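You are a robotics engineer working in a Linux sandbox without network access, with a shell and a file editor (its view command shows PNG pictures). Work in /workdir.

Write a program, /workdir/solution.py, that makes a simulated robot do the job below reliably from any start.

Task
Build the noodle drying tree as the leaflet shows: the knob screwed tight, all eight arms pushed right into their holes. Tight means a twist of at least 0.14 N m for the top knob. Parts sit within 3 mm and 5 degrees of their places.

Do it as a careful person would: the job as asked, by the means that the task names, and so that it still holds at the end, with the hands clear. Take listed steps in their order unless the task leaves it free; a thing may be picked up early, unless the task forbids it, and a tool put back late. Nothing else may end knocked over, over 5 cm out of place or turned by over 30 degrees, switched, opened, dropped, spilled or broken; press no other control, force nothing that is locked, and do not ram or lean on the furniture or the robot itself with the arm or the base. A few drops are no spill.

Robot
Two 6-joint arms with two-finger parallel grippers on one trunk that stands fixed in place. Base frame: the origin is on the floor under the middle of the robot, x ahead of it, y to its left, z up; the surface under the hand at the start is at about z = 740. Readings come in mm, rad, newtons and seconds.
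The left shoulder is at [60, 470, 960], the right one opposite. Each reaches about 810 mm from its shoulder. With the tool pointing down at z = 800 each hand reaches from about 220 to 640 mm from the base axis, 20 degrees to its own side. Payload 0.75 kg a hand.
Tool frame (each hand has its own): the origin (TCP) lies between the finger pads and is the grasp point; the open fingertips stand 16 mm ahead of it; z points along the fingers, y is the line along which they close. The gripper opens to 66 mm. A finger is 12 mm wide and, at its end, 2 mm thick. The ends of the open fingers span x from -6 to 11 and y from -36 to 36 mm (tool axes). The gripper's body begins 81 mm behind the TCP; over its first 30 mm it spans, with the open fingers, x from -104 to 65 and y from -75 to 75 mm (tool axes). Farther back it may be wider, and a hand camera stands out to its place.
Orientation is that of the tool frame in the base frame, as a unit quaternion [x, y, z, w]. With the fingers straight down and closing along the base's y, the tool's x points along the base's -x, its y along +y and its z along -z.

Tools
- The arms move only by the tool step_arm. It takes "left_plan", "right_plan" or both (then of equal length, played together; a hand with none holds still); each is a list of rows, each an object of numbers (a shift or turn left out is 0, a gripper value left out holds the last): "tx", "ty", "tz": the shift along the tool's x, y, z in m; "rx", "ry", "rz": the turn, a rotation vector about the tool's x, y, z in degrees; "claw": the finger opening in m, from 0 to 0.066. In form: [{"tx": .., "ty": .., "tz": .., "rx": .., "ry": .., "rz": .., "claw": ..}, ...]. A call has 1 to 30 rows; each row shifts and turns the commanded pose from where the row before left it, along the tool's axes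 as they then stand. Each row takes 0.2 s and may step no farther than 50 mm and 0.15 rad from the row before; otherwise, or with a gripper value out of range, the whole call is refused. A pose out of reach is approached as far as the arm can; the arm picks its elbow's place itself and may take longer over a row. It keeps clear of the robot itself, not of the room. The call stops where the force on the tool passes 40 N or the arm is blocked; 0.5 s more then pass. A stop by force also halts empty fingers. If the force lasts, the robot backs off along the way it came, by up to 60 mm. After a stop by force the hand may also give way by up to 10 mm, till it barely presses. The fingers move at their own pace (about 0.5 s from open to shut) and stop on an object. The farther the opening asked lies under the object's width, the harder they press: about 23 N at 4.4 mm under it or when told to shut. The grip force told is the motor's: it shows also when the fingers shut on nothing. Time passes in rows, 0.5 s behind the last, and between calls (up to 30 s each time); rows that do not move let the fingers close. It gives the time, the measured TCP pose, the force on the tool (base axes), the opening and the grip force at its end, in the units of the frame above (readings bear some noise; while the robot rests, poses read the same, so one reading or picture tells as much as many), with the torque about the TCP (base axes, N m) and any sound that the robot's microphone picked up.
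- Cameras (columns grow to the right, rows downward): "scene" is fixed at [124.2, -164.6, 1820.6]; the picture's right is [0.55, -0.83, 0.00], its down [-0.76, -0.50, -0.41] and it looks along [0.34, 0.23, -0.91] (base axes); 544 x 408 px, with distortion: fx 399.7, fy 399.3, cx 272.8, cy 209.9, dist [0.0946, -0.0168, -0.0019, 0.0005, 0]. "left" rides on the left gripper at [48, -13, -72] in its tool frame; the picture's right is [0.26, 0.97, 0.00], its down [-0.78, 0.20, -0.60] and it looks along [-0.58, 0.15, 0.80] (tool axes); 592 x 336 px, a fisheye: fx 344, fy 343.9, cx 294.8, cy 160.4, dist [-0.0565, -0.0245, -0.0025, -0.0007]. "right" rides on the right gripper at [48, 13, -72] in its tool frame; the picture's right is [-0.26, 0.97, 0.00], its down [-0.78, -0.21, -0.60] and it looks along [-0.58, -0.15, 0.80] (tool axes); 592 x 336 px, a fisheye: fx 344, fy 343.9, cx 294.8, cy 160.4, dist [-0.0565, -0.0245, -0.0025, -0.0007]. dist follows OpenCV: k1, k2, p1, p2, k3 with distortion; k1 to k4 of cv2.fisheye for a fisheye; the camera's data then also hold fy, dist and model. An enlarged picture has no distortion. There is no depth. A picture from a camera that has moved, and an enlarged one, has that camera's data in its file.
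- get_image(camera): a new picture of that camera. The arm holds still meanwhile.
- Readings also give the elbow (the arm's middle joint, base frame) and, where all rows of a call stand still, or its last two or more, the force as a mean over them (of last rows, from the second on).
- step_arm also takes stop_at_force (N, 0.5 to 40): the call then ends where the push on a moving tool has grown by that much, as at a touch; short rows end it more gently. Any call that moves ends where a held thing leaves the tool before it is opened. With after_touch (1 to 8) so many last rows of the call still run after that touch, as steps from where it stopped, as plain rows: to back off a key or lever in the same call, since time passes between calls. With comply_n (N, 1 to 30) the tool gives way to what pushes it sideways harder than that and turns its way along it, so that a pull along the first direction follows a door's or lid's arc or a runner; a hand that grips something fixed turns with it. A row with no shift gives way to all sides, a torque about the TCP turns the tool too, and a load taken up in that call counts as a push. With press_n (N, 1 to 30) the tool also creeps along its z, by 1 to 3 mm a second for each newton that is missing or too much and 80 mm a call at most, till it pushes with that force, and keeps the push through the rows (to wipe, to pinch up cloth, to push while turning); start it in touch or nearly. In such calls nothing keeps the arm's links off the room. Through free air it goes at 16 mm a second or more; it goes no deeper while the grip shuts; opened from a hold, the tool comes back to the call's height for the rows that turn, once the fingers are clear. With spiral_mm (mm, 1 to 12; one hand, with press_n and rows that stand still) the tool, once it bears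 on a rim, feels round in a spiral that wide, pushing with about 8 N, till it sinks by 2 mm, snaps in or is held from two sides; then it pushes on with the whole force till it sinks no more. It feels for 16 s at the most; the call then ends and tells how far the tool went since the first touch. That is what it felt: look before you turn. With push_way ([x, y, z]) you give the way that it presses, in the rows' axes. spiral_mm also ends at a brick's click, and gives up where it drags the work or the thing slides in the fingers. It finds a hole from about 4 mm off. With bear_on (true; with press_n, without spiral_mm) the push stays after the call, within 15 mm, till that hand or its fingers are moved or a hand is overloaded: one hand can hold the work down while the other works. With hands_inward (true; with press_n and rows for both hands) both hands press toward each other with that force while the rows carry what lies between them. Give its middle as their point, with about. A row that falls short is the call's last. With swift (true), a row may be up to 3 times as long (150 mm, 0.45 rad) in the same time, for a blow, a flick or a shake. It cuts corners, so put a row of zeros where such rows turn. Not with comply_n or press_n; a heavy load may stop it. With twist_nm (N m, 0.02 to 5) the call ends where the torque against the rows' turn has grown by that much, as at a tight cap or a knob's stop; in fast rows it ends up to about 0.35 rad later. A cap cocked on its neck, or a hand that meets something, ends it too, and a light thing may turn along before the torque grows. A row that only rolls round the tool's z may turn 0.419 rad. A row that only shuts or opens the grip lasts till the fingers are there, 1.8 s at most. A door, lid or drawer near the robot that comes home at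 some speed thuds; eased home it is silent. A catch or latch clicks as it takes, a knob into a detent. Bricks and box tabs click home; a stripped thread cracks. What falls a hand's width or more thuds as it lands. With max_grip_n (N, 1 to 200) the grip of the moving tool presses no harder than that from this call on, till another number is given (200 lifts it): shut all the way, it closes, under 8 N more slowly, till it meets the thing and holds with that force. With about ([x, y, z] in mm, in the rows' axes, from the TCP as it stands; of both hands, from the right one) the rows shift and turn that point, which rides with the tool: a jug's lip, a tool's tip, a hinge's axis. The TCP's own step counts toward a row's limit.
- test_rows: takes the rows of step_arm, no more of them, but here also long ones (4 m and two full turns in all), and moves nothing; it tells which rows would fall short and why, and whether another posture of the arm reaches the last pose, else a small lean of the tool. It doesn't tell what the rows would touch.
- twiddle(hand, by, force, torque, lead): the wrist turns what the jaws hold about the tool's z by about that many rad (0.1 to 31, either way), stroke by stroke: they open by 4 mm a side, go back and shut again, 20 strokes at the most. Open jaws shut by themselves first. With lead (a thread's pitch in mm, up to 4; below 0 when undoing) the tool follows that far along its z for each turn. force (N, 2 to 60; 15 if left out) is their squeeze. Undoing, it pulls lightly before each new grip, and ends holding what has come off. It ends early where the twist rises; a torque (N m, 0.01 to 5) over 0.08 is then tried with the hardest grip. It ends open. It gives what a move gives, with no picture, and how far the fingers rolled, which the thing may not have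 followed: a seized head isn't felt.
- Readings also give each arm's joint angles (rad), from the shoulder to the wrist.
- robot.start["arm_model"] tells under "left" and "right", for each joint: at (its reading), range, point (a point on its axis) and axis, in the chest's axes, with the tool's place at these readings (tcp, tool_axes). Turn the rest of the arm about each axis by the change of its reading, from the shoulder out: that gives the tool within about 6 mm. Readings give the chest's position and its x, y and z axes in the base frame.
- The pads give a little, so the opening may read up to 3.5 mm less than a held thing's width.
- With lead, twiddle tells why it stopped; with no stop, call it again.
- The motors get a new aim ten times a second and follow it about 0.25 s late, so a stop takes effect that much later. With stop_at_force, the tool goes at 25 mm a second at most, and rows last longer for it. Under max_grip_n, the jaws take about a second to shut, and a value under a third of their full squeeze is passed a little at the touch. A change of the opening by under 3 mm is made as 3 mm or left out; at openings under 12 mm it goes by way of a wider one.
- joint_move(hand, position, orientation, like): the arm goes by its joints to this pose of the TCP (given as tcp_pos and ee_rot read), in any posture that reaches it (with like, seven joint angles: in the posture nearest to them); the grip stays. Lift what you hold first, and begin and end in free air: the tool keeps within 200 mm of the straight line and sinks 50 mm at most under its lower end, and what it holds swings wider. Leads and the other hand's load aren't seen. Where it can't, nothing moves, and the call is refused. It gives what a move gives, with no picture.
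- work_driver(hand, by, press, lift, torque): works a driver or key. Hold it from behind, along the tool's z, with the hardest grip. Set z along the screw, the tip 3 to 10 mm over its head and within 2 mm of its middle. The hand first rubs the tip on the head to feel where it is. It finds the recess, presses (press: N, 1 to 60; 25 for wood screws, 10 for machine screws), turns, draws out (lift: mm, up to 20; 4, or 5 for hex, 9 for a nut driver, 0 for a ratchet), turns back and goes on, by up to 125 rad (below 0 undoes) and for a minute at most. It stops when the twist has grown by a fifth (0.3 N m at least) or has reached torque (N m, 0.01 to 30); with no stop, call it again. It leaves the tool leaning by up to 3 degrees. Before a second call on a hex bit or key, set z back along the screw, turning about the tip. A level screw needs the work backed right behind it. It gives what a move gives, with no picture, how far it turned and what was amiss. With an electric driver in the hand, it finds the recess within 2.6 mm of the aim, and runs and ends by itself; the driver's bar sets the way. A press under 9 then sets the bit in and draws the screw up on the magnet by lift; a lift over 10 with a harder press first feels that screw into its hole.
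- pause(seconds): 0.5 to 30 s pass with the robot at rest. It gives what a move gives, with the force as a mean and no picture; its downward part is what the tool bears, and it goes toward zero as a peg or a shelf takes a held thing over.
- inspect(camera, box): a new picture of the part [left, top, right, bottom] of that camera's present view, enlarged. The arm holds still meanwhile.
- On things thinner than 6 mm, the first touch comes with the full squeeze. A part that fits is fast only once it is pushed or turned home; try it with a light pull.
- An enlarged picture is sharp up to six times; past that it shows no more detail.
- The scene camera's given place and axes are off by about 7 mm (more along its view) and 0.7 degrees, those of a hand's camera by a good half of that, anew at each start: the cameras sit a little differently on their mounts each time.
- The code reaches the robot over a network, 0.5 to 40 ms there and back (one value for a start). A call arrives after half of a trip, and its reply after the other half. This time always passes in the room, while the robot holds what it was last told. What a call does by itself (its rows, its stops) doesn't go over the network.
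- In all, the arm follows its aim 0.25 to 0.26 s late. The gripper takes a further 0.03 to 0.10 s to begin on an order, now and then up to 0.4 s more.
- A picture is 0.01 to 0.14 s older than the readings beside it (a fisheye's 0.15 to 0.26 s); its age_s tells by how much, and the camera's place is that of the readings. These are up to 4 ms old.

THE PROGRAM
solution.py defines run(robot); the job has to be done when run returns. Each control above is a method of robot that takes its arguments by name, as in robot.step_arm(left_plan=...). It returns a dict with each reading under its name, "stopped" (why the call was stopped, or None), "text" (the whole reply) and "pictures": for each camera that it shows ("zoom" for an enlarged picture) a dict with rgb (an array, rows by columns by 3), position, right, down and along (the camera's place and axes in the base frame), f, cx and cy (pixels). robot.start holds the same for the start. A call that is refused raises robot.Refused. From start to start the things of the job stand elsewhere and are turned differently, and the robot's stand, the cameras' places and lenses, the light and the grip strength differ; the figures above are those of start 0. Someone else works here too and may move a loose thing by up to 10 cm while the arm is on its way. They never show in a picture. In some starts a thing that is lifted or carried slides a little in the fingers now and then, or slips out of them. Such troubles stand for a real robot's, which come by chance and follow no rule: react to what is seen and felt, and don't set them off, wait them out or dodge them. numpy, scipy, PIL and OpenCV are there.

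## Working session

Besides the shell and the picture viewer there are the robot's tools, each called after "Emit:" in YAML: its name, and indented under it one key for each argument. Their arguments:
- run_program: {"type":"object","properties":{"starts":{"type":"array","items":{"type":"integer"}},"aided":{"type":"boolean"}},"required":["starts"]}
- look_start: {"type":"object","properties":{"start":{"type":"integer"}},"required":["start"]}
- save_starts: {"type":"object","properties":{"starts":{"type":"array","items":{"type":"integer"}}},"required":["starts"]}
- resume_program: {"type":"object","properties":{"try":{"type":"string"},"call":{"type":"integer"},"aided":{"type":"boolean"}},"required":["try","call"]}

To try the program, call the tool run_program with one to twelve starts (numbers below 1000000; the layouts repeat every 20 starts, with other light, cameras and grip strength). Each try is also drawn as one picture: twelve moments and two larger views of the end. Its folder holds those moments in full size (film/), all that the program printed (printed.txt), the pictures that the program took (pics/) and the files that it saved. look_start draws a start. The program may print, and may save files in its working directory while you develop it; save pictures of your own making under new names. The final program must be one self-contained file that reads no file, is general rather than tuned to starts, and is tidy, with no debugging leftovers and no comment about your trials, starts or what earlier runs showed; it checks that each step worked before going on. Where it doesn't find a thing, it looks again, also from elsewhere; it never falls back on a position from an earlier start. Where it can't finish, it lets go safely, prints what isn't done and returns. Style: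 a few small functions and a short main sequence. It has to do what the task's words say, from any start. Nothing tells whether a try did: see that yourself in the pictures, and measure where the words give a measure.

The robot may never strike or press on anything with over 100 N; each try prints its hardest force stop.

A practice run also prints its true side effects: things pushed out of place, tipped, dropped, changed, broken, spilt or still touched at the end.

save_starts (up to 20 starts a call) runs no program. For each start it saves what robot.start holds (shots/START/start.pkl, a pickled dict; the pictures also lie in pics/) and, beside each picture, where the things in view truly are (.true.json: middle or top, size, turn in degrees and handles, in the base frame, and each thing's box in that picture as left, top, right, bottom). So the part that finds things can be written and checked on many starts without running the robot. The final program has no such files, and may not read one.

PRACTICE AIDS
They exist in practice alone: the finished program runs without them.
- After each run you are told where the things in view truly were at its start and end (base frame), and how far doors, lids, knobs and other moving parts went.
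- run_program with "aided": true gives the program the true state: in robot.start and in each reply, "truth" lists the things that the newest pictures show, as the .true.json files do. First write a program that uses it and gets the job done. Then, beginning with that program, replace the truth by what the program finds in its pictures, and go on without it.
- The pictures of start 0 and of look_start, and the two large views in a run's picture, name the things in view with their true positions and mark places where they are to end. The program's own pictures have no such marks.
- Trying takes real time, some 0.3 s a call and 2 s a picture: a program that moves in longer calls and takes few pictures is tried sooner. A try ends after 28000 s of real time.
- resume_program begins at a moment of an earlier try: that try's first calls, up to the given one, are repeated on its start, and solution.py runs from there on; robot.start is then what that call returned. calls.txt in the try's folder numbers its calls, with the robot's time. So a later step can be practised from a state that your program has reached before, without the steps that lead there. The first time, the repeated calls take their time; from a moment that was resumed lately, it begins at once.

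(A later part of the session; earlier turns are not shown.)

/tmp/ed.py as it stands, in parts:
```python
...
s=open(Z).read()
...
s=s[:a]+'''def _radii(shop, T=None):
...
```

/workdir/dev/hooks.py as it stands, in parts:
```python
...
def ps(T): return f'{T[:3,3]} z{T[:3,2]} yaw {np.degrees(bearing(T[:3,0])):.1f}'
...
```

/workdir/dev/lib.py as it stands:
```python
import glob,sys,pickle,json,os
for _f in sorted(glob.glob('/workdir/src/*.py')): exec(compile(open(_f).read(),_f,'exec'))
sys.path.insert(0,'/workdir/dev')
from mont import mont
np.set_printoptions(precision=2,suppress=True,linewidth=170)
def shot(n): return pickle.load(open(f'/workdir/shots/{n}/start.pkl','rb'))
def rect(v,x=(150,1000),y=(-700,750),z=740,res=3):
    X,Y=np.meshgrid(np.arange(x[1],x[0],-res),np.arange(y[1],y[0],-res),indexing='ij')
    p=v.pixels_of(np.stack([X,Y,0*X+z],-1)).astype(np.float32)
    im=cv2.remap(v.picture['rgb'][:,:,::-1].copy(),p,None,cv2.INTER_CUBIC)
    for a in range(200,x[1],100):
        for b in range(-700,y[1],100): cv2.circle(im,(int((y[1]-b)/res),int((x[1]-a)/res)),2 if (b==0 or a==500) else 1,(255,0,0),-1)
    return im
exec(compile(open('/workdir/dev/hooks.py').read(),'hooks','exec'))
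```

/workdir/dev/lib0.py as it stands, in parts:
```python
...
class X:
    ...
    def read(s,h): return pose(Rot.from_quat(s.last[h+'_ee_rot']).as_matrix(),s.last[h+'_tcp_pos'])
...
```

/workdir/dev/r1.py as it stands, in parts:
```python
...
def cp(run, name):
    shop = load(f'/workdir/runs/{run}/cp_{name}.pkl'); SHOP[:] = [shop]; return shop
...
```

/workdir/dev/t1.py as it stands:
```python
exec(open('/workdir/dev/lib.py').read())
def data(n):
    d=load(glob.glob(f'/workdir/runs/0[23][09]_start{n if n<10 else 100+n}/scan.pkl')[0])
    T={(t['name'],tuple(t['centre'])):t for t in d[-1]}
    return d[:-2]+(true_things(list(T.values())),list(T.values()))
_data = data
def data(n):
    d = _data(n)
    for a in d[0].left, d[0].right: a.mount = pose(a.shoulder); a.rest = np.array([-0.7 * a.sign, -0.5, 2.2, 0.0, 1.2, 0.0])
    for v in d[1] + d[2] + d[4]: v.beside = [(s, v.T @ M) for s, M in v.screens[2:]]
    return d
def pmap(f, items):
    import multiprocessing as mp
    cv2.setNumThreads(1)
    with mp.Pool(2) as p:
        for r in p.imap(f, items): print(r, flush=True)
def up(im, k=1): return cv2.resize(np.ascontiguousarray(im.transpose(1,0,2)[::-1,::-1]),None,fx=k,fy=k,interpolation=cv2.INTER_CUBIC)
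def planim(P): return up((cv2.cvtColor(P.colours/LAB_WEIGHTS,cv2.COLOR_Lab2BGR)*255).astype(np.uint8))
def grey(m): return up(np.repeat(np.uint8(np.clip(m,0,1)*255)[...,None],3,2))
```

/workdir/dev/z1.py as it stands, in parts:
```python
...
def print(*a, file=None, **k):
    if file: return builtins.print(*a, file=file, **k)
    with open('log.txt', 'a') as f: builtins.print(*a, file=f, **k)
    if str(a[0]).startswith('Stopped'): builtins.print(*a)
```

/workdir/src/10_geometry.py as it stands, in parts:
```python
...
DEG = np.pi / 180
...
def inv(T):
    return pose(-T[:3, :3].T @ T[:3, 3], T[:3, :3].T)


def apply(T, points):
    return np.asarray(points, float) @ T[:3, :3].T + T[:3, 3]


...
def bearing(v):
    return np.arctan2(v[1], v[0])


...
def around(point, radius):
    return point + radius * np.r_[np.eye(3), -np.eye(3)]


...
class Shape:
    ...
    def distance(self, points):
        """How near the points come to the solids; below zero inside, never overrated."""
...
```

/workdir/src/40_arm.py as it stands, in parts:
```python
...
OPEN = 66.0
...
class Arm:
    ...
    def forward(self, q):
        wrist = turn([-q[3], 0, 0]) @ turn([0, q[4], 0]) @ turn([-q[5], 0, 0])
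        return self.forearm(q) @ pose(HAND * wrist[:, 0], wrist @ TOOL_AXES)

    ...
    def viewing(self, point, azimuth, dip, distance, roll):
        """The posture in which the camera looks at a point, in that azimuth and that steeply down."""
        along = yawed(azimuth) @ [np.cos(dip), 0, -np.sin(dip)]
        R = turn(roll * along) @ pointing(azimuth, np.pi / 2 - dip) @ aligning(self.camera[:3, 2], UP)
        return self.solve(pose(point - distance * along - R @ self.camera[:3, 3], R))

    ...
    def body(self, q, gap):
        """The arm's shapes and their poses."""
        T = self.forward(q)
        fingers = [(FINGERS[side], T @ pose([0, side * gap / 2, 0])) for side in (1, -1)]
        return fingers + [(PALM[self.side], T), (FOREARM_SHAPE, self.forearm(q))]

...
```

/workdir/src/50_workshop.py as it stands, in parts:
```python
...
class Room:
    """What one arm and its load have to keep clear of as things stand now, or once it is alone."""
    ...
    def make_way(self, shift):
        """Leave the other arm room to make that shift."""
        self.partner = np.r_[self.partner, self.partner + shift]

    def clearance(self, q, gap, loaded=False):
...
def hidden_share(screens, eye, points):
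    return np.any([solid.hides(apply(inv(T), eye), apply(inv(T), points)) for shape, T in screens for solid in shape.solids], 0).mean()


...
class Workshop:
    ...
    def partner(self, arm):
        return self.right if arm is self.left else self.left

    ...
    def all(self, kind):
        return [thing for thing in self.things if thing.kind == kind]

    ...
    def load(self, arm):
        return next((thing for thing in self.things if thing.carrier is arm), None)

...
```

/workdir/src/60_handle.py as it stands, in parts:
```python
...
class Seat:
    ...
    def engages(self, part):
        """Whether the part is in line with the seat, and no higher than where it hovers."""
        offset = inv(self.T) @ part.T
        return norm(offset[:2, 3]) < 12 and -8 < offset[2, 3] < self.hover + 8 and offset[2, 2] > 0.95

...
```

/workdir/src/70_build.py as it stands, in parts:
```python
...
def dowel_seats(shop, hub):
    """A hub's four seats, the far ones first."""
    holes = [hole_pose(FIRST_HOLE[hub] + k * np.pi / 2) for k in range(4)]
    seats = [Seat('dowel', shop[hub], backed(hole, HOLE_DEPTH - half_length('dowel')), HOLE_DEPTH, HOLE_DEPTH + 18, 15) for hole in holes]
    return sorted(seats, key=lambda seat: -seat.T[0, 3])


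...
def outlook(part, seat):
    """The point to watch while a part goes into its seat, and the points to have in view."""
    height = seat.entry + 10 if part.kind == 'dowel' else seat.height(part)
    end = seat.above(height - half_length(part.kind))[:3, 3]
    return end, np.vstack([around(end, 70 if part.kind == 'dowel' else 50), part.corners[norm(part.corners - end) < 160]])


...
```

```bash
cd /workdir; cat src/70_build.py; cat dev/z1.py dev/r1.py dev/res.sh dev/lg.sh dev/d1.py
```

```text
# ---------------------------------------------------------------- seating a part

# For each part of the stack: the heights on the post of its middle and of where it enters, and its pitch.
STACK = {'long sleeve': (-40.5, 98.5, 15), 'dark hub': (21.5, 98.5, 90), 'short sleeve': (53.5, 98.5, 15),
         'red hub': (85.5, 98.5, 90), 'washer': (103.0, 114.5, 15), 'knob': (121.5, 114.5, 15)}
STUD_TOP, HOLE_DEPTH, THREAD_PITCH, STROKE, TIGHT, KNOB_GRIP = 114.5, 18.0, 1.0, 2.6, 0.25, 8.0
# How far each part can shift and turn on what carries it, from the base outward.
PLAY = {'post': spread(0, [0, 0, 2]), 'long sleeve': spread([0.7, 0.7, 0], 0), 'dark hub': spread(0, [0, 0, 1]),
        'short sleeve': spread([0.7, 0.7, 0], 0), 'red hub': spread(0, [0, 0, 1]), 'washer': spread([0.3, 0.3, 0], 0),
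        'knob': spread(0, 0)}
# How far out of its seat a part may measure, and how a dowel droops in its hole.
SLACK, DROOP = dict.fromkeys(KIT, 2.0) | {'dowel': 1.5}, 3 * DEG


def post_seat(shop):
    return Seat('post', shop['base'], pose([0, 0, half_length('post') - 8]), 24, 32, 90)


def stack_seat(shop, kind):
    middle, entry, pitch = STACK[kind]
    foot = middle - half_length(kind)
    return Seat(kind, shop['post'], pose([0, 0, middle]), entry - foot, STUD_TOP + 6 - foot, pitch)


def dowel_seats(shop, hub):
    """A hub's four seats, the far ones first."""
    holes = [hole_pose(FIRST_HOLE[hub] + k * np.pi / 2) for k in range(4)]
    seats = [Seat('dowel', shop[hub], backed(hole, HOLE_DEPTH - half_length('dowel')), HOLE_DEPTH, HOLE_DEPTH + 18, 15) for hole in holes]
    return sorted(seats, key=lambda seat: -seat.T[0, 3])


def stand_upright(shop):
    """Take the post to be upright again. It is loose in the base, and tips under the lightest push."""
    post = shop['post']
    post.place = post_seat(shop).place @ pose(R=yawed(bearing(post.place[:3, 0])))


def measure(shop, views, part, play, sway, shaky=(), tilt=0.0):
    """Fit a part and the tree to the views. The spreads of the part, the base and the post's tilt widen if nothing fits."""
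    base, stood = shop['base'], {thing: thing.place for thing in shop.things}
    riders = {thing: PLAY[kind] + spread(0, [tilt, tilt, 0]) * (kind == 'post') for kind in PLAY for thing in shop.all(kind) if thing.rides_on(base)}
    for scale in (1, 3):
        found = shop.refine(views, {base: sway * scale, **riders, part: play * scale}, shaky, 6 * scale)
        if found.pop(part) > 0.3 and max(found.values()) > 0.3:
            return
        for thing, place in stood.items():
            thing.place = place
    raise Unseen(f'the {part.kind} or the tree is not seen where it should be')


def outlook(part, seat):
    """The point to watch while a part goes into its seat, and the points to have in view."""
    height = seat.entry + 10 if part.kind == 'dowel' else seat.height(part)
    end = seat.above(height - half_length(part.kind))[:3, 3]
    return end, np.vstack([around(end, 70 if part.kind == 'dowel' else 50), part.corners[norm(part.corners - end) < 160]])


def sight(shop, arm, part, seat):
    """Measure a held part against the tree, with the other hand's camera from two sides. Returns its last view."""
    observer, (end, points), views, level = shop.partner(arm), outlook(part, seat), [], part.kind == 'dowel'
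    arm.relax()
    for azimuth, dip, distance in ((-25, 15, 240), (25, 55, 240)) if level else ((45, 20, 200), (-25, 20, 200)):
        shop.watch(observer, [end], azimuth, dip, distance, [part, *shop.all('post'), shop['base']], views)
        views.append(shop.look(observer, points))
    play = spread(3, 0 if part.kind == 'knob' else 3)
    measure(shop, views + [shop.look(arm)], part, play, spread([3, 3, 2], [0, 0, 1]), views, 0.5 * level)
    return views[-1]


def wiggle(arm, part, seat, height):
    """Push on toward that height in small circles."""
    T = seat.tool(part, height)
    path = [arm.solve(pose(seat.T[:3, :3] @ yawed(a) @ [1.5, 0, 0]) @ T, arm.q) for a in np.arange(13)]
    arm.follow([q for q in path if q is not None] + [arm.solve(T, arm.q)])


def enter(arm, part, seat):
    """Start a held part into its seat. The knob catches on the stud by a light push."""
    seat.close_in(part, seat.hover, 2)
    arm.glide(seat.tool(part, seat.entry + 6), 3)
    seat.close_in(part, seat.entry + 3.5, 8)
    seat.close_in(part, seat.entry - 3.5, 1)
    if part.kind not in ('knob', 'dowel'):
        arm.glide(seat.tool(part, seat.entry - 9), 1.5)
        if seat.height(part) > seat.entry - 5:
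            wiggle(arm, part, seat, seat.entry - 10)
            if seat.height(part) > seat.entry - 5:
                back_out(arm, part, seat)
    part.entered = True


def back_out(arm, part, seat):
    arm.glide(seat.tool(part, seat.hover), 4)
    part.entered = False
    raise Trouble(f'the {part.kind} did not go in')


def height_seen(shop, dowel, seat, view):
    """A held dowel's height over its seat, by another look from where the view was taken."""
    again = shop.look(view.arm, outlook(dowel, seat)[1])
    again.T = view.T @ inv(view.told) @ again.told
    measure(shop, [again], dowel, spread(0.5, 1), spread([0.7, 0.7, 0], 0), tilt=2.0)
    return seat.height(dowel)


def push_in(shop, arm, dowel, seat, view):
    """Push a dowel to the bottom of its hole, following the hole as the post tips, and ease the post back."""
    height = seat.height(dowel)
    for k in range(7):
        arm.glide(seat.tool(dowel, max(height - (5 if height > seat.entry - 5 else 9), -2 - k / 2)), 1.5)
        height = height_seen(shop, dowel, seat, view)
        if height < 0.7 or (k > 1 and height > seat.entry - 4):
            break
    stand_upright(shop)
    if height > seat.entry - 8:
        back_out(arm, dowel, seat)
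    if seat.height(dowel) < height - 3:
        arm.glide(seat.tool(dowel, height - 1.5), 1.5)


def lower(arm, part, seat):
    for height in [*np.arange(seat.height(part) - 30, 8, -30), -2.5]:
        arm.glide(seat.tool(part, height), 5)


def regrip(shop, arm, knob):
    """Roll back with open fingers and take the knob again where it is seen: the post is loose, and leans."""
    knob.ride_on(None)
    arm.set_gap(WIDTHS['knob'] + 16)
    arm.roll(STROKE)
    if not confirm(shop, [shop.look(arm)], knob, 0.25, 8):
        raise Trouble('the knob is not seen between the fingers')
    arm.settle(pose(knob.at + KNOB_GRIP * UP, arm.T[:3, :3]))
    arm.relax()
    arm.set_gap(0)
    knob.ride_on(arm)
    if not holds(arm, knob):
        raise Trouble('the knob is no longer between the fingers')


def tighten(arm, knob):
    """Turn on in small steps. Returns whether the twist got high enough."""
    for _ in range(12):
        if arm.roll(arm.command[5] - 0.04) or not holds(arm, knob):
            break
        if abs(arm.call('pause', seconds=0.5)[f'{arm.side}_moment'][2]) > TIGHT:
            return True
    return False


def screw_down(shop, arm, knob):
    """Turn the knob stroke by stroke till it resists, then tighten it."""
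    for _ in range(14):
        arm.relax()
        start = arm.q[5]
        resists = arm.roll(-STROKE, 0.25, twist_nm=0.08)
        knob.T = lifted(knob.T, -THREAD_PITCH * (start - arm.q[5]) / (2 * np.pi))
        if resists and holds(arm, knob) and tighten(arm, knob):
            arm.roll(arm.command[5] + 0.05, 0.03)
            return
        regrip(shop, arm, knob)
    knob.entered = False
    raise Trouble('the knob does not get tight')


def seat_part(shop, arm, part, seat):
    """Put a held part in its seat and let go, or else pass it on. A knob held aslant is only started on the stud."""
    if not seat.engages(part) and not carry(shop, arm, part, seat):
        return hand_over(shop, arm, part, seat) if part.kind == 'dowel' else put_down(shop, arm, part, stopovers(shop, arm, seat))
    seat.take_spin_of(part)
    view = sight(shop, arm, part, seat)
    if not part.entered or seat.height(part) > seat.entry + 1:
        enter(arm, part, seat)
    if part.kind == 'dowel':
        push_in(shop, arm, part, seat, view)
    shop.park(view.arm)
    if part.kind == 'knob' and part.axis @ arm.T[:3, 2] < -0.95:
        screw_down(shop, arm, part)
        seat.fastened = True
    elif part.kind not in ('knob', 'dowel'):
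        lower(arm, part, seat)
    part.ride_on(seat.anchor)
    let_go(arm, part)


def see_on_post(shop, arm, part, seat):
    """Measure a part of the stack. It may have stayed where the hand left it, or slid on."""
    poses = [seat.above(height) for height in np.arange(0, max(seat.height(part), 0) + 5, 5)]
    points = np.vstack([apply(T, part.shape.corners) for T in poses])
    shop.watch(arm, [points.mean(0)], 0, 20, 200 + 0.6 * np.ptp(points[:, 2]), [part, seat.anchor, *shop.all('post')])
    view = shop.look(arm, np.vstack([points, around(apply(poses[0], -half_length(part.kind) * UP), 60)]))
    likeliest(shop, [view], part, poses, spread(2, [0.5, 0.5, 2]))
    part.T = min(poses, key=lambda T: norm(T[:3, 3] - part.at))
    measure(shop, [view], part, spread([0.4, 0.4, 3], [0, 0, 2]), spread([2, 2, 0], [0, 0, 1]), [view])
    part.T = seat.above(seat.height(part) * (seat.height(part) > SLACK[part.kind]))


def see_in_hub(shop, arm, dowel, seat):
    """Measure a dowel in its hole, where it droops: first its line, then where on that line it ends."""
    stand_upright(shop)
    foot, views = seat.above(0) @ dowel.pivot, []
    dowel.T = nudged(foot, np.r_[0, 0, 0, DROOP * np.cross(UP, foot[:3, 2])]) @ inv(dowel.pivot)
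    ends = apply(dowel.T, [[0, 0, -40], [0, 0, 75]])
    for azimuth, dip in (0, 70), (20, 30):
        shop.watch(arm, ends, azimuth, dip, 290, [dowel], views)
        views.append(shop.look(arm, np.vstack([around(ends[1], 25), around(seat.anchor.at, 45)])))
    measure(shop, views, dowel, spread(0.5, [2, 2, 3]), spread([2, 2, 0.5], [0, 0, 1]), views, 0.5)
    dowel.shape = DOWEL_END
    likeliest(shop, views, dowel, [backed(dowel.T, -height) for height in range(-2, 13, 2)], spread(1, 0), 3)
    dowel.shape = SHAPES['dowel']


def is_seated(shop, part, seat):
    """Look at a part that has been let go in its seat."""
    arm, base = shop.nearest_first(part.at)[0], shop['base']
    part.ride_on(seat.anchor)
    base.T = lifted(base.T, TABLE + half_length('base') - base.at[2])
    shop.park(shop.partner(arm))
    try:
        (see_in_hub if part.kind == 'dowel' else see_on_post)(shop, arm, part, seat)
    except Unseen:
        shop.lose(part)
        raise
    seated = seat.fastened and seat.height(part) < SLACK[part.kind]
    part.ride_on(seat.anchor if seated else None)
    return seated


def mount(shop, seat):
    """Take the next step toward having a part in the seat. Returns whether it is there."""
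    part = next((t for t in shop.all(seat.kind) if isinstance(t.carrier, Arm) or seat.engages(t)), None)
    if part is None:
        fetch(shop, find(shop, seat.kind), seat)
    elif isinstance(part.carrier, Arm):
        seat_part(shop, part.carrier, part, seat)
    elif is_seated(shop, part, seat):
        return True
    else:
        fetch(shop, part, seat)
    return False


# ---------------------------------------------------------------- the job

def work_spot(shop):
    """Where the base should stand for a hand to reach down on the knob, and the parts that are in its way there."""
    base, boards = shop['base'], [thing for thing in shop.things if 'board' in thing.kind]
    parts = [thing for thing in shop.things if thing.kind in STACK]
    shifts = np.array([(0, 0, 0)] + [(x, y, 0) for x in range(-280, 100, 10) for y in range(-280, 281, 10)])
    rim = apply(base.T, frame(150, 150, 0).outline(UP, 15)[0])
    left, right = (level_span(base.at + shifts, arm.shoulder) for arm in (shop.left, shop.right))
    reach, near = np.minimum(left, right + 10), base.at[0] + shifts[:, 0]
    overhang = (shop.table_edge + 8 - rim[:, 0].min() - shifts[:, 0]).clip(0)
    cost = reach.clip(490) + 3 * (reach - 525).clip(0) + 0.3 * np.maximum(left, right) + 2 * (left - 630).clip(0) + 1.5 * overhang
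    cost += 3 * (max(335, shop.table_edge + 75) - near).clip(0) + 30 - shop.room_at(rim + shifts[:, None], parts, 99).min(1).clip(0, 30)
    free, best = shop.room_at(rim + shifts[:, None], boards, 45).min(1), (cost[0] - 20, shifts[0], [])
    for k in np.argsort(cost):
        way = rim + np.linspace(0, shifts[k], 15)[:, None]
        if cost[k] < best[0] and free[k] > 8 and shop.room_at(way, boards, 45).min() > min(free[0] - 1, 8):
            blocking = [part for part in parts if part.shape.distance(apply(inv(part.T), way[1:].reshape(-1, 3) * [1, 1, 0] + part.at * UP)) < 6]
            best = min(best, (cost[k] + 50 * len(blocking), shifts[k], blocking), key=lambda option: option[0])
    return best[1:]


def move_tree(shop):
    """Take the next step toward having the base at the work spot. Returns whether it stands there."""
    locate_base(shop)
    shift, blocking = work_spot(shop)
    if part := shop.load(shop.left) or shop.load(shop.right) or (blocking and locate(shop, blocking[0])):
        set_aside(shop, part, [Thing('base', pose(share * shift) @ shop['base'].T) for share in (0.5, 1)])
    elif shift.any() and not blocking:
        drag(shop, shift)
    return not shift.any()


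def drag(shop, shift):
    """Drag the base by the post. The arm gives under the load, so a second pull makes up for what is missing."""
    base, post, level = shop['base'], shop['post'], np.array([1, 1, 0, 0, 0, 0])
    place, seat = post.place, Seat('post', None, pose(shift) @ post.T, 0, 0, 360)
    try:
        arm = pick(shop, post, ((arm, seat, DRAGGING_GRIPS) for arm in shop.nearest_first(seat.T[:3, 3])), lift=0)
    finally:
        post.carrier, post.place = base, place
    start, goal = arm.T, pose(shift) @ arm.T
    try:
        arm.glide(goal, 6)
        arm.glide(nudged(goal, gap_to(arm.T, goal) * level), 3)
    finally:
        base.T = nudged(base.T, gap_to(start, arm.T) * level)
        let_go(arm, post)


def recover(shop, seat=None):
    """After trouble: note what has left a hand, and see whether the base has moved."""
    for arm in shop.left, shop.right:
        part = shop.load(arm)
        if part and not holds(arm, part):
            if seat and seat.engages(part) and seat.height(part) < seat.entry:
                part.ride_on(seat.anchor)
                part.T = part.T if part.kind in ('knob', 'dowel') else seat.above(0)
            else:
                shop.lose(part)
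            let_go(arm, part)
    if shop.all('base') and not any(part.entered for part in shop.things if isinstance(part.carrier, Arm)):
        locate_base(shop)


def persist(shop, step, *seat, tries=16):
    """Repeat a step till it reports that it is done."""
    for _ in range(tries):
        try:
            if step(shop, *seat):
                return
        except Trouble as trouble:
            print(f'Trying again: {trouble}.')
            with suppress(Trouble):
                recover(shop, *seat)
    raise Hopeless('it did not work out in many tries')


def build(shop):
    """Build the tree in the leaflet's order, naming each step as it is done."""
    persist(shop, survey, tries=3)
    persist(shop, mount, post_seat(shop))
    yield 'post'
    persist(shop, move_tree)
    for kind in STACK:
        persist(shop, mount, stack_seat(shop, kind))
        yield kind
    seats = [seat for hub in FIRST_HOLE for seat in dowel_seats(shop, hub)]
    for seat in seats:
        persist(shop, mount, seat)
        yield 'arm'
    for seat in seats:
        persist(shop, mount, seat)
    yield 'last check of the arms'


def clear_hands(shop):
    for arm in shop.left, shop.right:
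        with suppress(Trouble):
            if part := shop.load(arm):
                set_aside(shop, part)
        with suppress(Trouble):
            shop.park(arm)


def run(robot):
    shop, to_do = Workshop(robot), ['post', *STACK, *['arm'] * 8, 'last check of the arms']
    try:
        for step in build(shop):
            to_do.remove(step)
    except Hopeless as reason:
        print(f'Stopped: {reason}. Not done: {", ".join(to_do)}.')
    clear_hands(shop)

# ======== logging of a whole run
def _now(shop): return f'[{shop.robot.n} t{shop.left.readings["time_s"]:.0f} c{time.process_time():.0f}]'
def _truth(shop, kinds, near=None):
    out = ''
    for t in shop.robot.last_truth or []:
        k = NAMES.get(t['name'], t['name'])
        if k in kinds and (near is None or k != 'dowel' or norm(np.array(t['centre']) - near) < 30):
            out += f" | TRUE {k} {t['centre']} y{t['yaw']} t{t['tilt']} {t['foot_top_z']}"
    return out
def _wrap(name, before=None, after=None):
    f = globals()[name]
    def g(*a, **k):
        if before: before(*a, **k)
        r = f(*a, **k)
        if after: after(r, *a, **k)
        return r
    globals()[name] = g
_wrap('take', lambda shop, arm, part, grip, op: print(_now(shop), f'take {part.kind} {arm.side} lean {np.degrees(np.arccos(-grip[2,2])):.0f} h {grip[2,3]:.0f} open {op:.0f} at {part.at}'),
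      lambda r, shop, arm, part, grip, op: print(f'     gap {arm.gap} miss {gs(gap_to(part.place, inv(grip)))}'))
_wrap('locate', None, lambda r, shop, part: print(_now(shop), 'locate', part.kind, ps(r.T) if r else None, _truth(shop, [part.kind], part.at)))
_wrap('locate_base', None, lambda r, shop: print(_now(shop), 'base', ps(shop['base'].T), _truth(shop, ['base'])))
_wrap('work_spot', None, lambda r, shop: print('     spot', r[0], [t.kind for t in r[1]]))
_wrap('sweep', lambda shop, c: print(_now(shop), 'sweep', c))
_wrap('put_down', lambda shop, arm, part, seats: print(_now(shop), 'put down', part.kind))
_wrap('screw_down', None, lambda r, shop, arm, knob: print('     screwed', arm.reading('moment'), arm.T[:3, 3]))
def _radii(shop, T=None):
    T = T or shop.robot._r.get_image(camera='scene').get('truth', []); g = {t['name']: np.array(t['centre']) for t in T}; out = []
    for t in T:
        c = np.array(t['centre']); hub = 'dark hub' if c[2] < 915 else 'red hub'
        if t['name'] == 'dowel arm' and 860 < c[2] < 975 and hub in g:
            d = c - g[hub]; out.append((hub[0], round(bearing(d) / DEG), round(float(norm(d[:2])) - 82, 1)))
    return ' '.join(f'{h}{a}:{r}' for h, a, r in sorted(out))
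def _true_dowel(shop, part, seat):
    T = shop.robot.last_truth or []; hub = [t for t in T if t['name'] == seat.anchor.kind]
    ds = [t for t in T if t['name'] == 'dowel arm' and norm(np.array(t['centre']) - part.at) < 25]
    if not hub or not ds: return ''
    d = np.array(ds[0]['centre']) - hub[0]['centre']
    return f"TRUE h {norm(d[:2]) - 82:.1f} dz {d[2]} hub {hub[0]['centre']} y{hub[0]['yaw']} dowel y{ds[0]['yaw']} t{ds[0]['tilt']}"
def _tilt(shop): return f'tilt {np.degrees(shop["post"].axis[:2])}'
_wrap('height_seen', None, lambda r, shop, part, seat, view: print(_now(shop), f'  height {r:.1f} off {(inv(seat.T) @ part.T)[:2, 3]} {_tilt(shop)}', _true_dowel(shop, part, seat)))
_wrap('is_seated', None, lambda r, shop, part, seat: print(_now(shop), 'seated', part.kind, r, (inv(seat.T) @ part.T)[:3, 3],
      _true_dowel(shop, part, seat) + ' ALL ' + (_radii(shop) if AIDED[0] else '') if part.kind == 'dowel' else _truth(shop, [part.kind, 'post'], part.at)))
_measure = measure
def measure(shop, views, part, *a, **k):
    caller = traceback.extract_stack()[-2].name
    if caller == 'see_in_hub': dump((shop, views, part, shop.robot.last_truth), f'sea_{shop.robot.n}.pkl')
    return _measure(shop, views, part, *a, **k)
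AIDED = [False]
_wrap('recover', lambda shop, *a: print('     at', '>'.join(f.name for f in traceback.extract_tb(sys.exc_info()[2])[1:] if f.name != 'g')))
import sys
_refine = Workshop.refine
def refine(shop, views, loose, shaky=(), reach=6.0):
    before = {t: t.T for t in loose}
    r = _refine(shop, views, loose, shaky, reach)
    caller = [f.name for f in traceback.extract_stack() if f.name not in ('g', 'refine', 'agreement')]
    if caller[-2:] == ['measure'] * 2: caller.pop()
    if caller[-1] == 'measure' or caller[-2] in ('take', 'locate', 'locate_base', 'regrip'):
        ts = list(loose); ts = [ts[0]] + ts[1:][-1:] if len(ts) < 3 or ts[-1].kind not in PLAY or isinstance(ts[-1].carrier, Arm) else [ts[0], ts[-1]]
        print('       fit', caller[-2], ' | '.join(f'{t.kind} {r[t]:.2f} d {gs(gap_to(before[t], t.T))}' for t in ts))
        dbg(shop, views, list(loose), '_' + caller[-2])
    return r
Workshop.refine = refine
_persist = persist
RESUME = None
def persist(shop, step, *seat, **k):
    shop.step_no = getattr(shop, 'step_no', 0) + 1
    if shop.step_no <= getattr(shop, 'skip', 0): return
    def counted(shop, *seat):
        shop.sub_no = getattr(shop, 'sub_no', 0) + 1
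        shop.step_no -= 1; shop.n_calls = shop.robot.n; dump(shop, f'cp_c{shop.robot.n}.pkl'); shop.step_no += 1
        return step(shop, *seat)
    _persist(shop, counted, *seat, **k)
    if step is survey: print('survey', [(t.kind, t.at.round().tolist()) for t in shop.things if t.kind != 'dowel'], 'edge', shop.table_edge)
    checkpoint(shop, shop.step_no)
    if shop.step_no >= STOP_AFTER: raise Hopeless('enough')
STOP_AFTER = 99
_Workshop_init = Workshop.__init__
def _init(self, robot):
    if RESUME:
        old = resume(robot, *RESUME); self.__dict__ = old.__dict__; self.skip, self.step_no = old.step_no, 0
    else: _Workshop_init(self, Counted(robot))
    SHOP[:] = [self]; AIDED[0] = 'truth' in robot.start or bool(RESUME)
Workshop.__init__ = _init
_spot = spot
def spot(shop, views, kind, poses, least):
    if traceback.extract_stack()[-2].name == 'locate':
        poses = list(poses); dump((shop, views, kind, poses), f'loc_{shop.robot.n}.pkl')
    return _spot(shop, views, kind, poses, least)
_follow = Arm.follow
def follow(arm, path, learn=0.0):
    q0 = arm.q
    try: _follow(arm, path, learn)
    finally:
        names = [f.name for f in traceback.extract_stack() if f.name not in ('g', 'follow')]
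        g = gap_to(arm.forward(path[-1]), arm.T)
        with open('leads.pkl', 'ab') as f: pickle.dump(dict(n=arm.robot.n, side=arm.side, names=names[-3:], q0=q0 - arm.offset, path=np.array(path) - arm.offset, command=arm.command, q=arm.q - arm.offset, learn=learn, load=SHOP[0].load(arm) is not None), f)
        with open('moves.txt', 'a') as f:
            print(arm.robot.n, arm.side[0], '>'.join(names[-3:]), f'len {norm(gap_to(arm.forward(q0), arm.forward(path[-1]))[:3]):.1f} miss {g[:3].round(1)} {norm(g[3:]) / DEG:.1f} dq {((arm.q - path[-1]) / DEG).round(2)} F {arm.reading("ft_force")} gap {arm.gap}', file=f)
Arm.follow = follow
_set_gap = Arm.set_gap
def set_gap(arm, gap):
    T = arm.T; _set_gap(arm, gap)
    with open('moves.txt', 'a') as f: print(arm.robot.n, arm.side[0], f'set_gap {gap:.0f} -> {arm.gap} moved {gap_to(T, arm.T)[:3].round(1)} F {arm.reading("ft_force")}', file=f)
Arm.set_gap = set_gap
_roll = Arm.roll
def roll(arm, to, step=0.4, **o):
    T = arm.T; r = _roll(arm, to, step, **o)
    with open('moves.txt', 'a') as f: print(arm.robot.n, arm.side[0], f'roll {to:.2f} -> {arm.q[5]:.2f} {r} moved {gap_to(T, arm.T)[:3].round(1)} F {arm.reading("ft_force")} M {arm.reading("moment")}', file=f)
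    return r
Arm.roll = roll
_look = Workshop.look
def look(shop, arm, points=None):
    v = _look(shop, arm, points); os.makedirs('views', exist_ok=True)
    dump(dict(side=arm.side, angles=v.angles, gap=v.gap, beside=v.beside, position=list(v.picture['position']), f=v.picture['f'],
              things=[(t.kind, t.T) for t in shop.things]), f'views/{shop.robot.n:04d}.pkl')
    return v
Workshop.look = look
import builtins
def print(*a, file=None, **k):
    if file: return builtins.print(*a, file=file, **k)
    with open('log.txt', 'a') as f: builtins.print(*a, file=f, **k)
    if str(a[0]).startswith('Stopped'): builtins.print(*a)
# helpers for looking at a finished run
exec(open('/workdir/dev/lib.py').read())
from PIL import Image
def cp(run, name):
    shop = load(f'/workdir/runs/{run}/cp_{name}.pkl'); SHOP[:] = [shop]; return shop
def pictures(run):
    calls = [int(l.split()[0]) for l in open(f'/workdir/runs/{run}/calls.txt') if l.split()[-1] in ('inspect', 'get_image')]
    files = sorted((f for f in glob.glob(f'/workdir/runs/{run}/pics/*.json') if 'true' not in f and not os.path.basename(f).startswith('000')), key=lambda f: int(os.path.basename(f).split('_')[0]))
    return dict(zip(calls[-len(files):], files))
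def view(run, n, shop):
    f = pictures(run)[n]; pic = json.load(open(f)); pic['rgb'] = np.array(Image.open(f[:-4] + 'png').convert('RGB')); v = View(pic)
    meta = f'/workdir/runs/{run}/views/{n:04d}.pkl'
    if os.path.exists(meta):
        m = load(meta); v.arm = getattr(shop, m['side']); v.angles, v.gap, v.beside = m['angles'], m['gap'], m['beside']; v.then = m['things']
    else:
        L = []
        with open(f'/workdir/runs/{run}/leads.pkl', 'rb') as fh:
            try:
                while True: L.append(pickle.load(fh))
            except EOFError: pass
        last = [l for l in L if l['n'] < n][-1]; a = v.arm = getattr(shop, last['side'])
        v.angles = min(a.postures(a.mount @ pose(-a.shoulder) @ v.told @ inv(a.told_camera)), key=lambda q: norm(q - last['q'])); v.gap = 25; v.beside = []
    v.poses = {t: t.T @ inv(t.place) for t in shop.things}
    return placed(v)
def pmap(f, items):
    import multiprocessing as mp
    cv2.setNumThreads(1)
    with mp.Pool(2) as p:
        for r in p.imap(f, items): print(r, flush=True)
def up(im, k=1): return cv2.resize(np.ascontiguousarray(im.transpose(1,0,2)[::-1,::-1]),None,fx=k,fy=k,interpolation=cv2.INTER_CUBIC)
def planim(P): return up((cv2.cvtColor(P.colours/LAB_WEIGHTS,cv2.COLOR_Lab2BGR)*255).astype(np.uint8))
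def grey(m): return up(np.repeat(np.uint8(np.clip(m,0,1)*255)[...,None],3,2))
#!/bin/bash
# dev/res.sh RUN CHECKPOINT [STOP_AFTER]: builds the dev program resuming there and prints the call number
cd /workdir
if [ -z "$1" ]; then echo "" > /tmp/res.py; else
case $2 in c*) C="'$2'";; *) C=$2;; esac
printf "\nRESUME = ('$1', $C)\nSTOP_AFTER = ${3:-99}\n" > /tmp/res.py
grep -h "CHECKPOINT $2 " runs/$1/log.txt; fi
dev/build.sh dev/z1.py /tmp/res.py
#!/bin/bash
# dev/lg.sh RUN [FROM_CHECKPOINT]: the log without the routine lines
cd /workdir
if [ -z "$2" ]; then cat runs/$1/log.txt; else sed -n "/CHECKPOINT $2 /,\$p" runs/$1/log.txt; fi | grep -v "fit locate\|locate dowel \[\|^     gap\|fit take\|\] base \[\|fit height\|fit regrip\|fit see_\|fit is_seated" | cut -c1-${W:-200}
exec(open('/workdir/dev/dry.py').read().split("if __name__")[0])
def why(shop, arm, part, seat, grips, top=12):
    rows=[]; room=Room(shop,arm,[part],part.carrier is not shop.partner(arm)); later=Room(shop,arm,[part],True); n=0
    for lean,height,depth in itertools.product(*grips):
        for azimuth in range(0,360,90 if part.kind=='post' else 15):
            grip = pose([0, 0, height], pointing(azimuth * DEG, lean * DEG)) @ pose([-4.5 * (lean != 0), 0, -depth])
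            for f,side in enumerate((np.eye(4), FLIP)[:1 if part.kind in ('post', 'knob') else 2]):
                T=part.T@side@grip
                if T[2,2]>-0.15: continue
                q=arm.solve(T); n+=1
                if q is None: continue
                op=min(WIDTHS[part.kind]+9,66); c=room.clearance(q,op)
                path=arm.straight(q,backed(T,55),14); pc=min(room.clearance(p,op) for p in path) if path else -99
                rows.append((min(c,pc),lean,height,depth,azimuth,f,c,pc,grip))
    print(arm.side,part.kind,part.at,'options',n,'reachable',len(rows))
    for r in sorted(rows,key=lambda r:-r[0])[:top]:
        P=seat.postures(arm,r[-1]); cl=[]
        for _,seat.spin,q in P[:4]:
            path=arm.straight(q,seat.above(0)@r[-1],25); cl.append(round(float(min(later.clearance(p,WIDTHS[part.kind]+6) for p in [q]+path)),1) if path else None)
        print('   lean %d h %.0f d %.0f az %d flip %d clear %.1f path %.1f'%r[1:-1],'seatings',len(P),cl)
def state(n):
    shop=load(f'/tmp/dry{n}.pkl'); SHOP[:]=[shop]; return shop
def blockers(shop,arm,q,gap,without=()):
    out=[]
    for nm,(shape,T) in zip(('f+','f-','palm','forearm'),arm.body(q,gap)):
        for t in shop.things:
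            if t in without: continue
            d=shape.distance(apply(inv(T)@t.T,t.shape.skin))
            if d<5: out.append((nm,t.kind,round(float(d),1)))
        for k,(s,N) in enumerate(shop.keep_out):
            d=min(shape.distance(apply(inv(T)@N,s.skin)),s.distance(apply(inv(N)@T,shape.corners)))
            if d<5: out.append((nm,f'keep{k}',round(float(d),1)))
    return out
def top(shop,extra=(),name='/tmp/a.png'):
    im=np.full((800,1300,3),255,np.uint8)
    def px(p): return np.int32(np.c_[650-p[:,1],850-p[:,0]])
    for s,T,c in [(t.shape,t.T,(0,0,200) if t.kind in KIT else (120,120,120)) for t in shop.things]+[(s,T,(200,150,0)) for s,T in shop.keep_out]+[(s,T,(0,150,0)) for s,T in extra]:
        for so in s.solids: cv2.polylines(im,[cv2.convexHull(px(apply(T,so.corners)))],True,c,1,cv2.LINE_AA)
    cv2.line(im,(0,int(850-shop.table_edge)),(1300,int(850-shop.table_edge)),(0,0,0))
    for a in shop.left,shop.right: cv2.circle(im,tuple(px(a.shoulder[None])[0]),6,(0,0,0),-1)
    cv2.imwrite(name,im); return im
```

```bash
cd /workdir; dev/lg.sh 048_start0 | head -60; ls runs/048_start0 | head -60; cat dev/hooks.py | head -120
```

```text
[720 t1305 c2] take dowel right lean 90 h 4 open 25 at [541.59 -83.58 762.88]
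       fit sight base 0.70 d [-1.66  0.27 -0.18] [ 0.    0.   -0.79] | dowel 0.87 d [-0.47 -0.46  0.13] [0.01 0.08 0.03]
[757 t1362 c4]   height 11.5 off [-0.19  0.83] tilt [-0.18 -0.2 ] TRUE h 11.2 dz 0.0 hub [425.0, 92.0, 884.0] y167.0 dowel y-12.0 t43
[760 t1366 c4]   height 3.9 off [-0.04  0.07] tilt [-0.1  -0.17] TRUE h 3.1 dz 0.0 hub [425.0, 93.0, 884.0] y168.0 dowel y-13.0 t43
[763 t1369 c4]   height 0.1 off [ 0.29 -0.1 ] tilt [-0.83 -0.02] TRUE h 0.0 dz 1.0 hub [423.0, 93.0, 884.0] y168.0 dowel y-13.0 t43
[779 t1404 c6] seated dowel True [ 3.12 -1.12 -0.17] TRUE h 0.0 dz -3.0 hub [424.0, 93.0, 884.0] y168.0 dowel y-13.0 t42 ALL d-13:0.0
CHECKPOINT 10 at call 779 t=1404 cpu=6
[786 t1421 c7] take dowel right lean 55 h 20 open 25 at [ 541.88 -118.56  762.99]
[802 t1450 c8] take dowel left lean 60 h 27 open 25 at [ 530.94   -1.04 1024.83]
Trying again: no place for the right camera.
     at counted>mount>seat_part>sight>watch
Trying again: no place for the right camera.
     at counted>mount>seat_part>sight>watch
Trying again: no place for the right camera.
     at counted>mount>seat_part>sight>watch
Trying again: no place for the right camera.
     at counted>mount>seat_part>sight>watch
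Trying again: no place for the right camera.
     at counted>mount>seat_part>sight>watch
Trying again: no place for the right camera.
     at counted>mount>seat_part>sight>watch
Trying again: no place for the right camera.
     at counted>mount>seat_part>sight>watch
Trying again: no place for the right camera.
     at counted>mount>seat_part>sight>watch
Trying again: no place for the right camera.
     at counted>mount>seat_part>sight>watch
Trying again: no place for the right camera.
     at counted>mount>seat_part>sight>watch
Trying again: no place for the right camera.
     at counted>mount>seat_part>sight>watch
Trying again: no place for the right camera.
     at counted>mount>seat_part>sight>watch
Trying again: no place for the right camera.
     at counted>mount>seat_part>sight>watch
Trying again: no place for the right camera.
     at counted>mount>seat_part>sight>watch
Stopped: it did not work out in many tries. Not done: arm, arm, arm, arm, arm, arm, arm, last check of the arms.
[1073 t2042 c20] put down dowel
calls.txt
cp_10.pkl
cp_c1001.pkl
cp_c1019.pkl
cp_c1037.pkl
cp_c1055.pkl
cp_c713.pkl
cp_c734.pkl
cp_c768.pkl
cp_c779.pkl
cp_c798.pkl
cp_c820.pkl
cp_c839.pkl
cp_c857.pkl
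cp_c875.pkl
cp_c893.pkl
cp_c911.pkl
cp_c929.pkl
cp_c947.pkl
cp_c965.pkl
cp_c983.pkl
dbg
film
film.png
leads.pkl
log.txt
moves.txt
pics
printed.txt
sea_779.pkl
solution.py
views

# ======== development hooks (never part of the final program)
import pickle, time, os, traceback
np.set_printoptions(precision=2, suppress=True, linewidth=170)
NAMES = {'weighted tree base': 'base', 'square post': 'post', 'thick washer': 'washer', 'top knob': 'knob', 'dowel arm': 'dowel'}
class Counted:
    def __init__(self, robot, n=0):
        self._r, self.n, self.start, self.Refused, self.last_truth = robot, n, robot.start, robot.Refused, robot.start.get('truth')
    def __getattr__(self, name):
        f = getattr(self._r, name)
        def g(**kw):
            self.n += 1
            r = f(**kw)
            if r.get('truth'): self.last_truth = r['truth']
            return r
        return g
SHOP = []
View.__getstate__ = lambda v: {k: x for k, x in v.__dict__.items() if k not in ('lab', 'clear')}
class _P(pickle.Pickler):
    def persistent_id(self, o):
        if isinstance(o, Counted): return 'robot'
        if isinstance(o, type) and o.__name__ in globals() and globals()[o.__name__] is o and o.__name__ in ('Workshop','Arm','Thing','View','Lens','Shape','Solid','Job','Seat'): return 'cls:' + o.__name__
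        for k, v in SHAPES.items():
            if o is v: return 'shape:' + k
        if o is FOREARM_SHAPE: return 'g:FOREARM_SHAPE'
        for k in (1,-1):
            if o is FINGERS[k]: return 'e:FINGERS[%d]'%k
        for k in PALM:
            if o is PALM[k]: return 'e:PALM[%r]'%k
class _U(pickle.Unpickler):
    def persistent_load(self, pid):
        if pid == 'robot': return self.robot
        a, b = pid.split(':')
        return SHAPES[b] if a == 'shape' else eval(b) if a=='e' else globals()[b]
def dump(obj, name):
    with open(name, 'wb') as f: _P(f).dump(obj)
def load(name, robot=None):
    with open(name, 'rb') as f:
        u = _U(f); u.robot = robot; return u.load()
def checkpoint(shop, name):
    shop.n_calls = shop.robot.n
    dump(shop, f'cp_{name}.pkl'); print(f'CHECKPOINT {name} at call {shop.robot.n} t={shop.left.readings["time_s"]:.0f} cpu={time.process_time():.0f}')
def resume(robot, run, name):
    robot = Counted(robot); shop = load(f'/workdir/runs/{run}/cp_{name}.pkl', robot); robot.n = shop.n_calls; SHOP[:] = [shop]
    return shop
def true_things(truth):
    out = []
    for t in truth:
        n = NAMES.get(t['name'], t['name']); a = np.radians(t['yaw']); c = np.array(t['centre'], float)
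        if n not in SHAPES: continue
        if n == 'dowel': c[2] = 762.5; out.append(Thing(n, pose(c, yawed(a) @ turn([0, np.pi / 2, 0]))))
        elif n == 'post':
            out.append(Thing(n, pose(c, yawed(a + np.pi / 2) @ turn([0, np.pi / 2, 0]))))
            out.append(Thing('parts board', pose(c + yawed(a + np.pi / 2) @ [-3, -115, -21], yawed(a + np.pi / 2))))
        else:
            if n == 'washer': c[2] = t['foot_top_z'][0] + 4.5
            out.append(Thing(n, pose(c, yawed(a))))
    D = np.array([t.at for t in out if t.kind == 'dowel'])
    if len(D) > 1:
        d = D[D[:, 1].argmax()] - D[D[:, 1].argmin()]
        out.append(Thing('dowel board', pose([*D.mean(0)[:2], 744], yawed(bearing(d) - np.pi / 2))))
    return out
def show_truth(shop, *kinds, look=True):
    T = shop.robot.get_image(camera='scene').get('truth', []) if look else shop.robot.last_truth or []
    for t in T:
        if NAMES.get(t['name'], t['name']) in kinds: print('   TRUTH', t['name'], t['centre'], 'yaw', t['yaw'], 'tilt', t['tilt'], t['foot_top_z'])
def draw(view, things, scale=1, color=(0, 255, 0)):
    im = cv2.resize(view.picture['rgb'][:, :, ::-1].copy(), None, fx=scale, fy=scale, interpolation=cv2.INTER_CUBIC)
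    items = [(t.shape, inv(view.T) @ t.T) if isinstance(t, Thing) else t for t in things]
    for s, M in items:
        for u in (view.outline(s, M, [i for i in items if i[0] is not s or i[1] is not M], 6.0 / scale)[1] + 0.5) * scale - 0.5:
            cv2.circle(im, tuple((u * 16).round().astype(int)), 10, color, -1, cv2.LINE_AA, 4)
    return im
def dbg(shop, views, things, tag=''):
    os.makedirs('dbg', exist_ok=True)
    for k, v in enumerate(views): cv2.imwrite(f'dbg/{shop.robot.n:04d}_{k}{tag}.jpg', draw(v, things), [1, 90])
def ps(T): return f'{T[:3,3]} z{T[:3,2]} yaw {np.degrees(bearing(T[:3,0])):.1f}'
def gs(g): return f'{g[:3]} {np.degrees(g[3:])}'
```

```bash
cd /workdir; sed -n 820,845p runs/048_start0/calls.txt; cat > /tmp/w.py <<'E'
exec(open('/workdir/dev/r1.py').read())
shop=cp('048_start0','c839')
part=shop.load(shop.left); print(ps(part.T), shop.left.q, shop.right.q, shop['post'].at)
seat=[s for s in dowel_seats(shop,'dark hub') if s.engages(part)][0]
end,points=outlook(part,seat); print(end)
arm=shop.right; partner=shop.left
room=Room(shop,arm); room.make_way(-40*part.axis)
subjects=[part,*shop.all('post'),shop['base']]
screens = partner.body(partner.q, partner.gap) + [(t.shape, t.T) for t in shop.things if t not in subjects]
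spots = [p for p in around(end, 14) if all(shape.distance(apply(inv(T), [p])) > 1 for shape, T in screens)]
print(len(spots))
for dip in (5,15,25,35,45,55,65,80):
    row=''
    for az in range(-100,101,12):
        best=None
        for d in (240,290,350):
          for roll in (0,30,-30):
            heading = bearing(end - arm.shoulder) - arm.sign * az * DEG
            q=arm.viewing(end,heading,dip*DEG,d,roll*DEG)
            if q is None or abs(q[4])<0.2: continue
            eye=(arm.forward(q)@arm.camera)[:3,3]
            h=hidden_share(screens+arm.body(q,OPEN)[:2],eye,spots); c=room.clearance(q,OPEN,True)
            if best is None or (c>20,-h)>(best[1]>20,-best[0]): best=(h,c)
        row+='   .   ' if best is None else f' {best[0]:.1f}/{min(best[1],99):3.0f}'[:8].ljust(7)
    print(dip,row)
E
python3 /tmp/w.py
```

```text
820 1476.8 s step_arm
821 1479.2 s step_arm
822 1480.1 s joint_move
823 1486.6 s step_arm
824 1488.5 s step_arm
825 1489.4 s joint_move
826 1493.7 s step_arm
827 1495.4 s step_arm
828 1496.2 s step_arm
829 1497.1 s joint_move
830 1503.6 s step_arm
831 1506.5 s step_arm
832 1507.6 s step_arm
833 1508.7 s pause
834 1508.7 s inspect
835 1509.5 s joint_move
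836 1514.3 s step_arm
837 1515.1 s joint_move
838 1518.8 s step_arm
839 1519.8 s pause
840 1519.8 s inspect
841 1520.7 s joint_move
842 1527.3 s step_arm
843 1528.9 s step_arm
844 1529.6 s joint_move
845 1534.5 s step_arm
[ 378.34  468.44 1024.16] z[ 0.75 -0.01  0.66] yaw -22.2 [-0.   -0.19  1.85  0.    1.3  -0.  ] [-0.95  0.65  0.95 -0.15  1.56  0.1 ] [421.65  93.68 862.34]Traceback (most recent call last):
  File "/tmp/w.py", line 4, in <module>
    seat=[s for s in dowel_seats(shop,'dark hub') if s.engages(part)][0]
         ~~~~~~~~~~~~~~~~~~~~~~~~~~~~~~~~~~~~~~~~~~~~~~~~~~~~~~~~~~~~^^^
IndexError: list index out of range
```

```bash
cd /workdir; cat dev/dry.py | head -120
```

```text
# kinematic dry run of the build on the surveyed layouts
import os; os.environ['OPENBLAS_NUM_THREADS']='1'
exec(open('/workdir/dev/t1.py').read())
LOG=[]; V=int(os.environ.get('V',0))
def log(s):
    LOG.append(s)
    if V: sys.stdout.write(s+'\n')
Arm.q=property(lambda a:a._q); Arm.gap=property(lambda a:a._gap)
def _follow(a,path,learn=1.0):
    shop=SHOP[0]; shop.moves+=1; shop.rows+=len(path)
    if len(path)>0 and shop.check:
        room=Room(shop,a,[t for t in shop.things if level_span(t.at,a.forward(path[-1])[:3,3])<80 and abs(t.at[2]-a.forward(path[-1])[2,3])<80 and t.kind in KIT or level_span(t.at,a.T[:3,3])<80 and abs(t.at[2]-a.T[2,3])<80 and t.kind in KIT])
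        c=min(room.clearance(q,a.gap) for q in list(path[::3])+[path[-1]])
        if c<0.5: log(f'!clear {a.side} {c:.1f} in {[f.name for f in traceback.extract_stack()[-5:-1]]}')
    a._q=path[-1]
Arm.follow=_follow
def _swing(a,q): a._q=q; SHOP[0].swings+=1
Arm.swing=_swing; Arm.relax=lambda a:None
def _roll(a,to,step=0.4,**o):
    a._q=np.r_[a._q[:5],to]; a.command=a._q
    if o: SHOP[0].strokes+=1; return SHOP[0].strokes>6
Arm.roll=_roll
def _gap(a,g):
    if g==0:
        t=min((t for t in SHOP[0].things if t.kind in KIT),key=lambda t:t.shape.distance(apply(inv(t.T),[a.T[:3,3]+5*a.T[:3,2]])))
        g=WIDTHS[t.kind]-1.5
    a._gap=min(g,66)
Arm.set_gap=_gap
Arm.reading=lambda a,n:np.array([0,0,0.3])
class FV: model=None
def tighten(arm,knob): return True
def likeliest(shop,views,part,poses,play,reach=6): part.T=poses[1 if part.kind=='dowel' else -1 if part.kind=='knob' and not part.carrier.kind=='x' and SHOP[0].strokes==0 else 0]; return 1
def _look(shop,arm,points=None):
    v=FV(); v.arm=arm; v.T=v.told=arm.T@arm.camera; shop.looks+=1
    if points is not None: Lens(arm.picture).window(apply(inv(v.T),points))
    return v
Workshop.look=_look
Workshop.refine=lambda shop,views,loose,shaky=(),reach=6.0:{t:1.0 for t in loose}
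def spot(shop,views,kind,poses,least):
    t=Thing(kind,poses[0]); shop.things.append(t); return t
def guesses(*a): return []
def survey(shop): return True
_take,_put,_hand,_ws=take,put_down,hand_over,work_spot
def take(shop,arm,part,grip,opening):
    log(f'take {part.kind} {arm.side} lean {np.degrees(np.arccos(-grip[2,2])):.0f} h {grip[2,3]:.0f} open {opening} cpu {time.process_time():.0f}'); shop.takes.append(arm.side[0]+part.kind[:2]); return _take(shop,arm,part,grip,opening)
def work_spot(shop):
    r=_ws(shop); s=r[0]+shop['base'].at; log(f'spot {shop["base"].at} -> {s} L {level_span(s,shop.left.shoulder):.0f} R {level_span(s,shop.right.shoulder):.0f} {[t.kind for t in r[1]]}'); return r
_rec=recover
def recover(shop,*a):
    tb=traceback.extract_tb(sys.exc_info()[2]); log('!  at '+'>'.join(f.name for f in tb[1:]))
    if os.environ.get('STOP'): raise Hopeless('stop')
    _rec(shop,*a)
def one(n):
    global print
    LOG.clear(); t0=time.process_time()
    shop=load(f'/tmp/sur{n}.pkl')[0]; SHOP[:]=[shop]
    shop.moves=shop.rows=shop.looks=shop.swings=shop.strokes=0; shop.check=True; shop.takes=[]
    for a in shop.left,shop.right: a._q=a.rest.copy(); a._gap=66.
    for t in shop.things: t.entered=False
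    D=np.mean([t.at for t in shop.all('dowel')],0)-shop['base'].at; th=load(f'/tmp/sur{n}.pkl')[5]; D-=np.mean([t.at for t in th if t.kind=='dowel'],0)-[t.at for t in th if t.kind=='base'][0]
    if norm(D)>8: LOG.append(f'!dowels off {D}')
    if n==17: shop['washer'].T=lifted(shop['washer'].T,7.7)
    if os.environ.get('PRE'): exec(os.environ['PRE'])
    _print=print; print=lambda *a,**k: (LOG.append('!'+str(a[0])), V and _print(*a,**k))
    try:
        for step in build(shop): log('done '+step)
        clear_hands(shop)
    except Exception as e:
        LOG.append('!!'+(repr(e) if isinstance(e,Hopeless) else traceback.format_exc()))
    print=_print
    dump(shop,f'/tmp/dry{n}.pkl')
    import collections
    bad=collections.Counter(l for l in LOG if l[0]=='!')
    return f'{n}: cpu {time.process_time()-t0:.0f} moves {shop.moves} looks {shop.looks} swings {shop.swings} {" ".join(shop.takes)} last: {[l for l in LOG if l[:4]=="done"][-1:]}\n   '+[l for l in LOG+['spot'] if l[:4]=='spot'][0]+''.join(f'\n   {c}x {l}' for l,c in bad.items())
if __name__=='__main__': pmap(one,[int(a) for a in sys.argv[1:]] or range(20))
```

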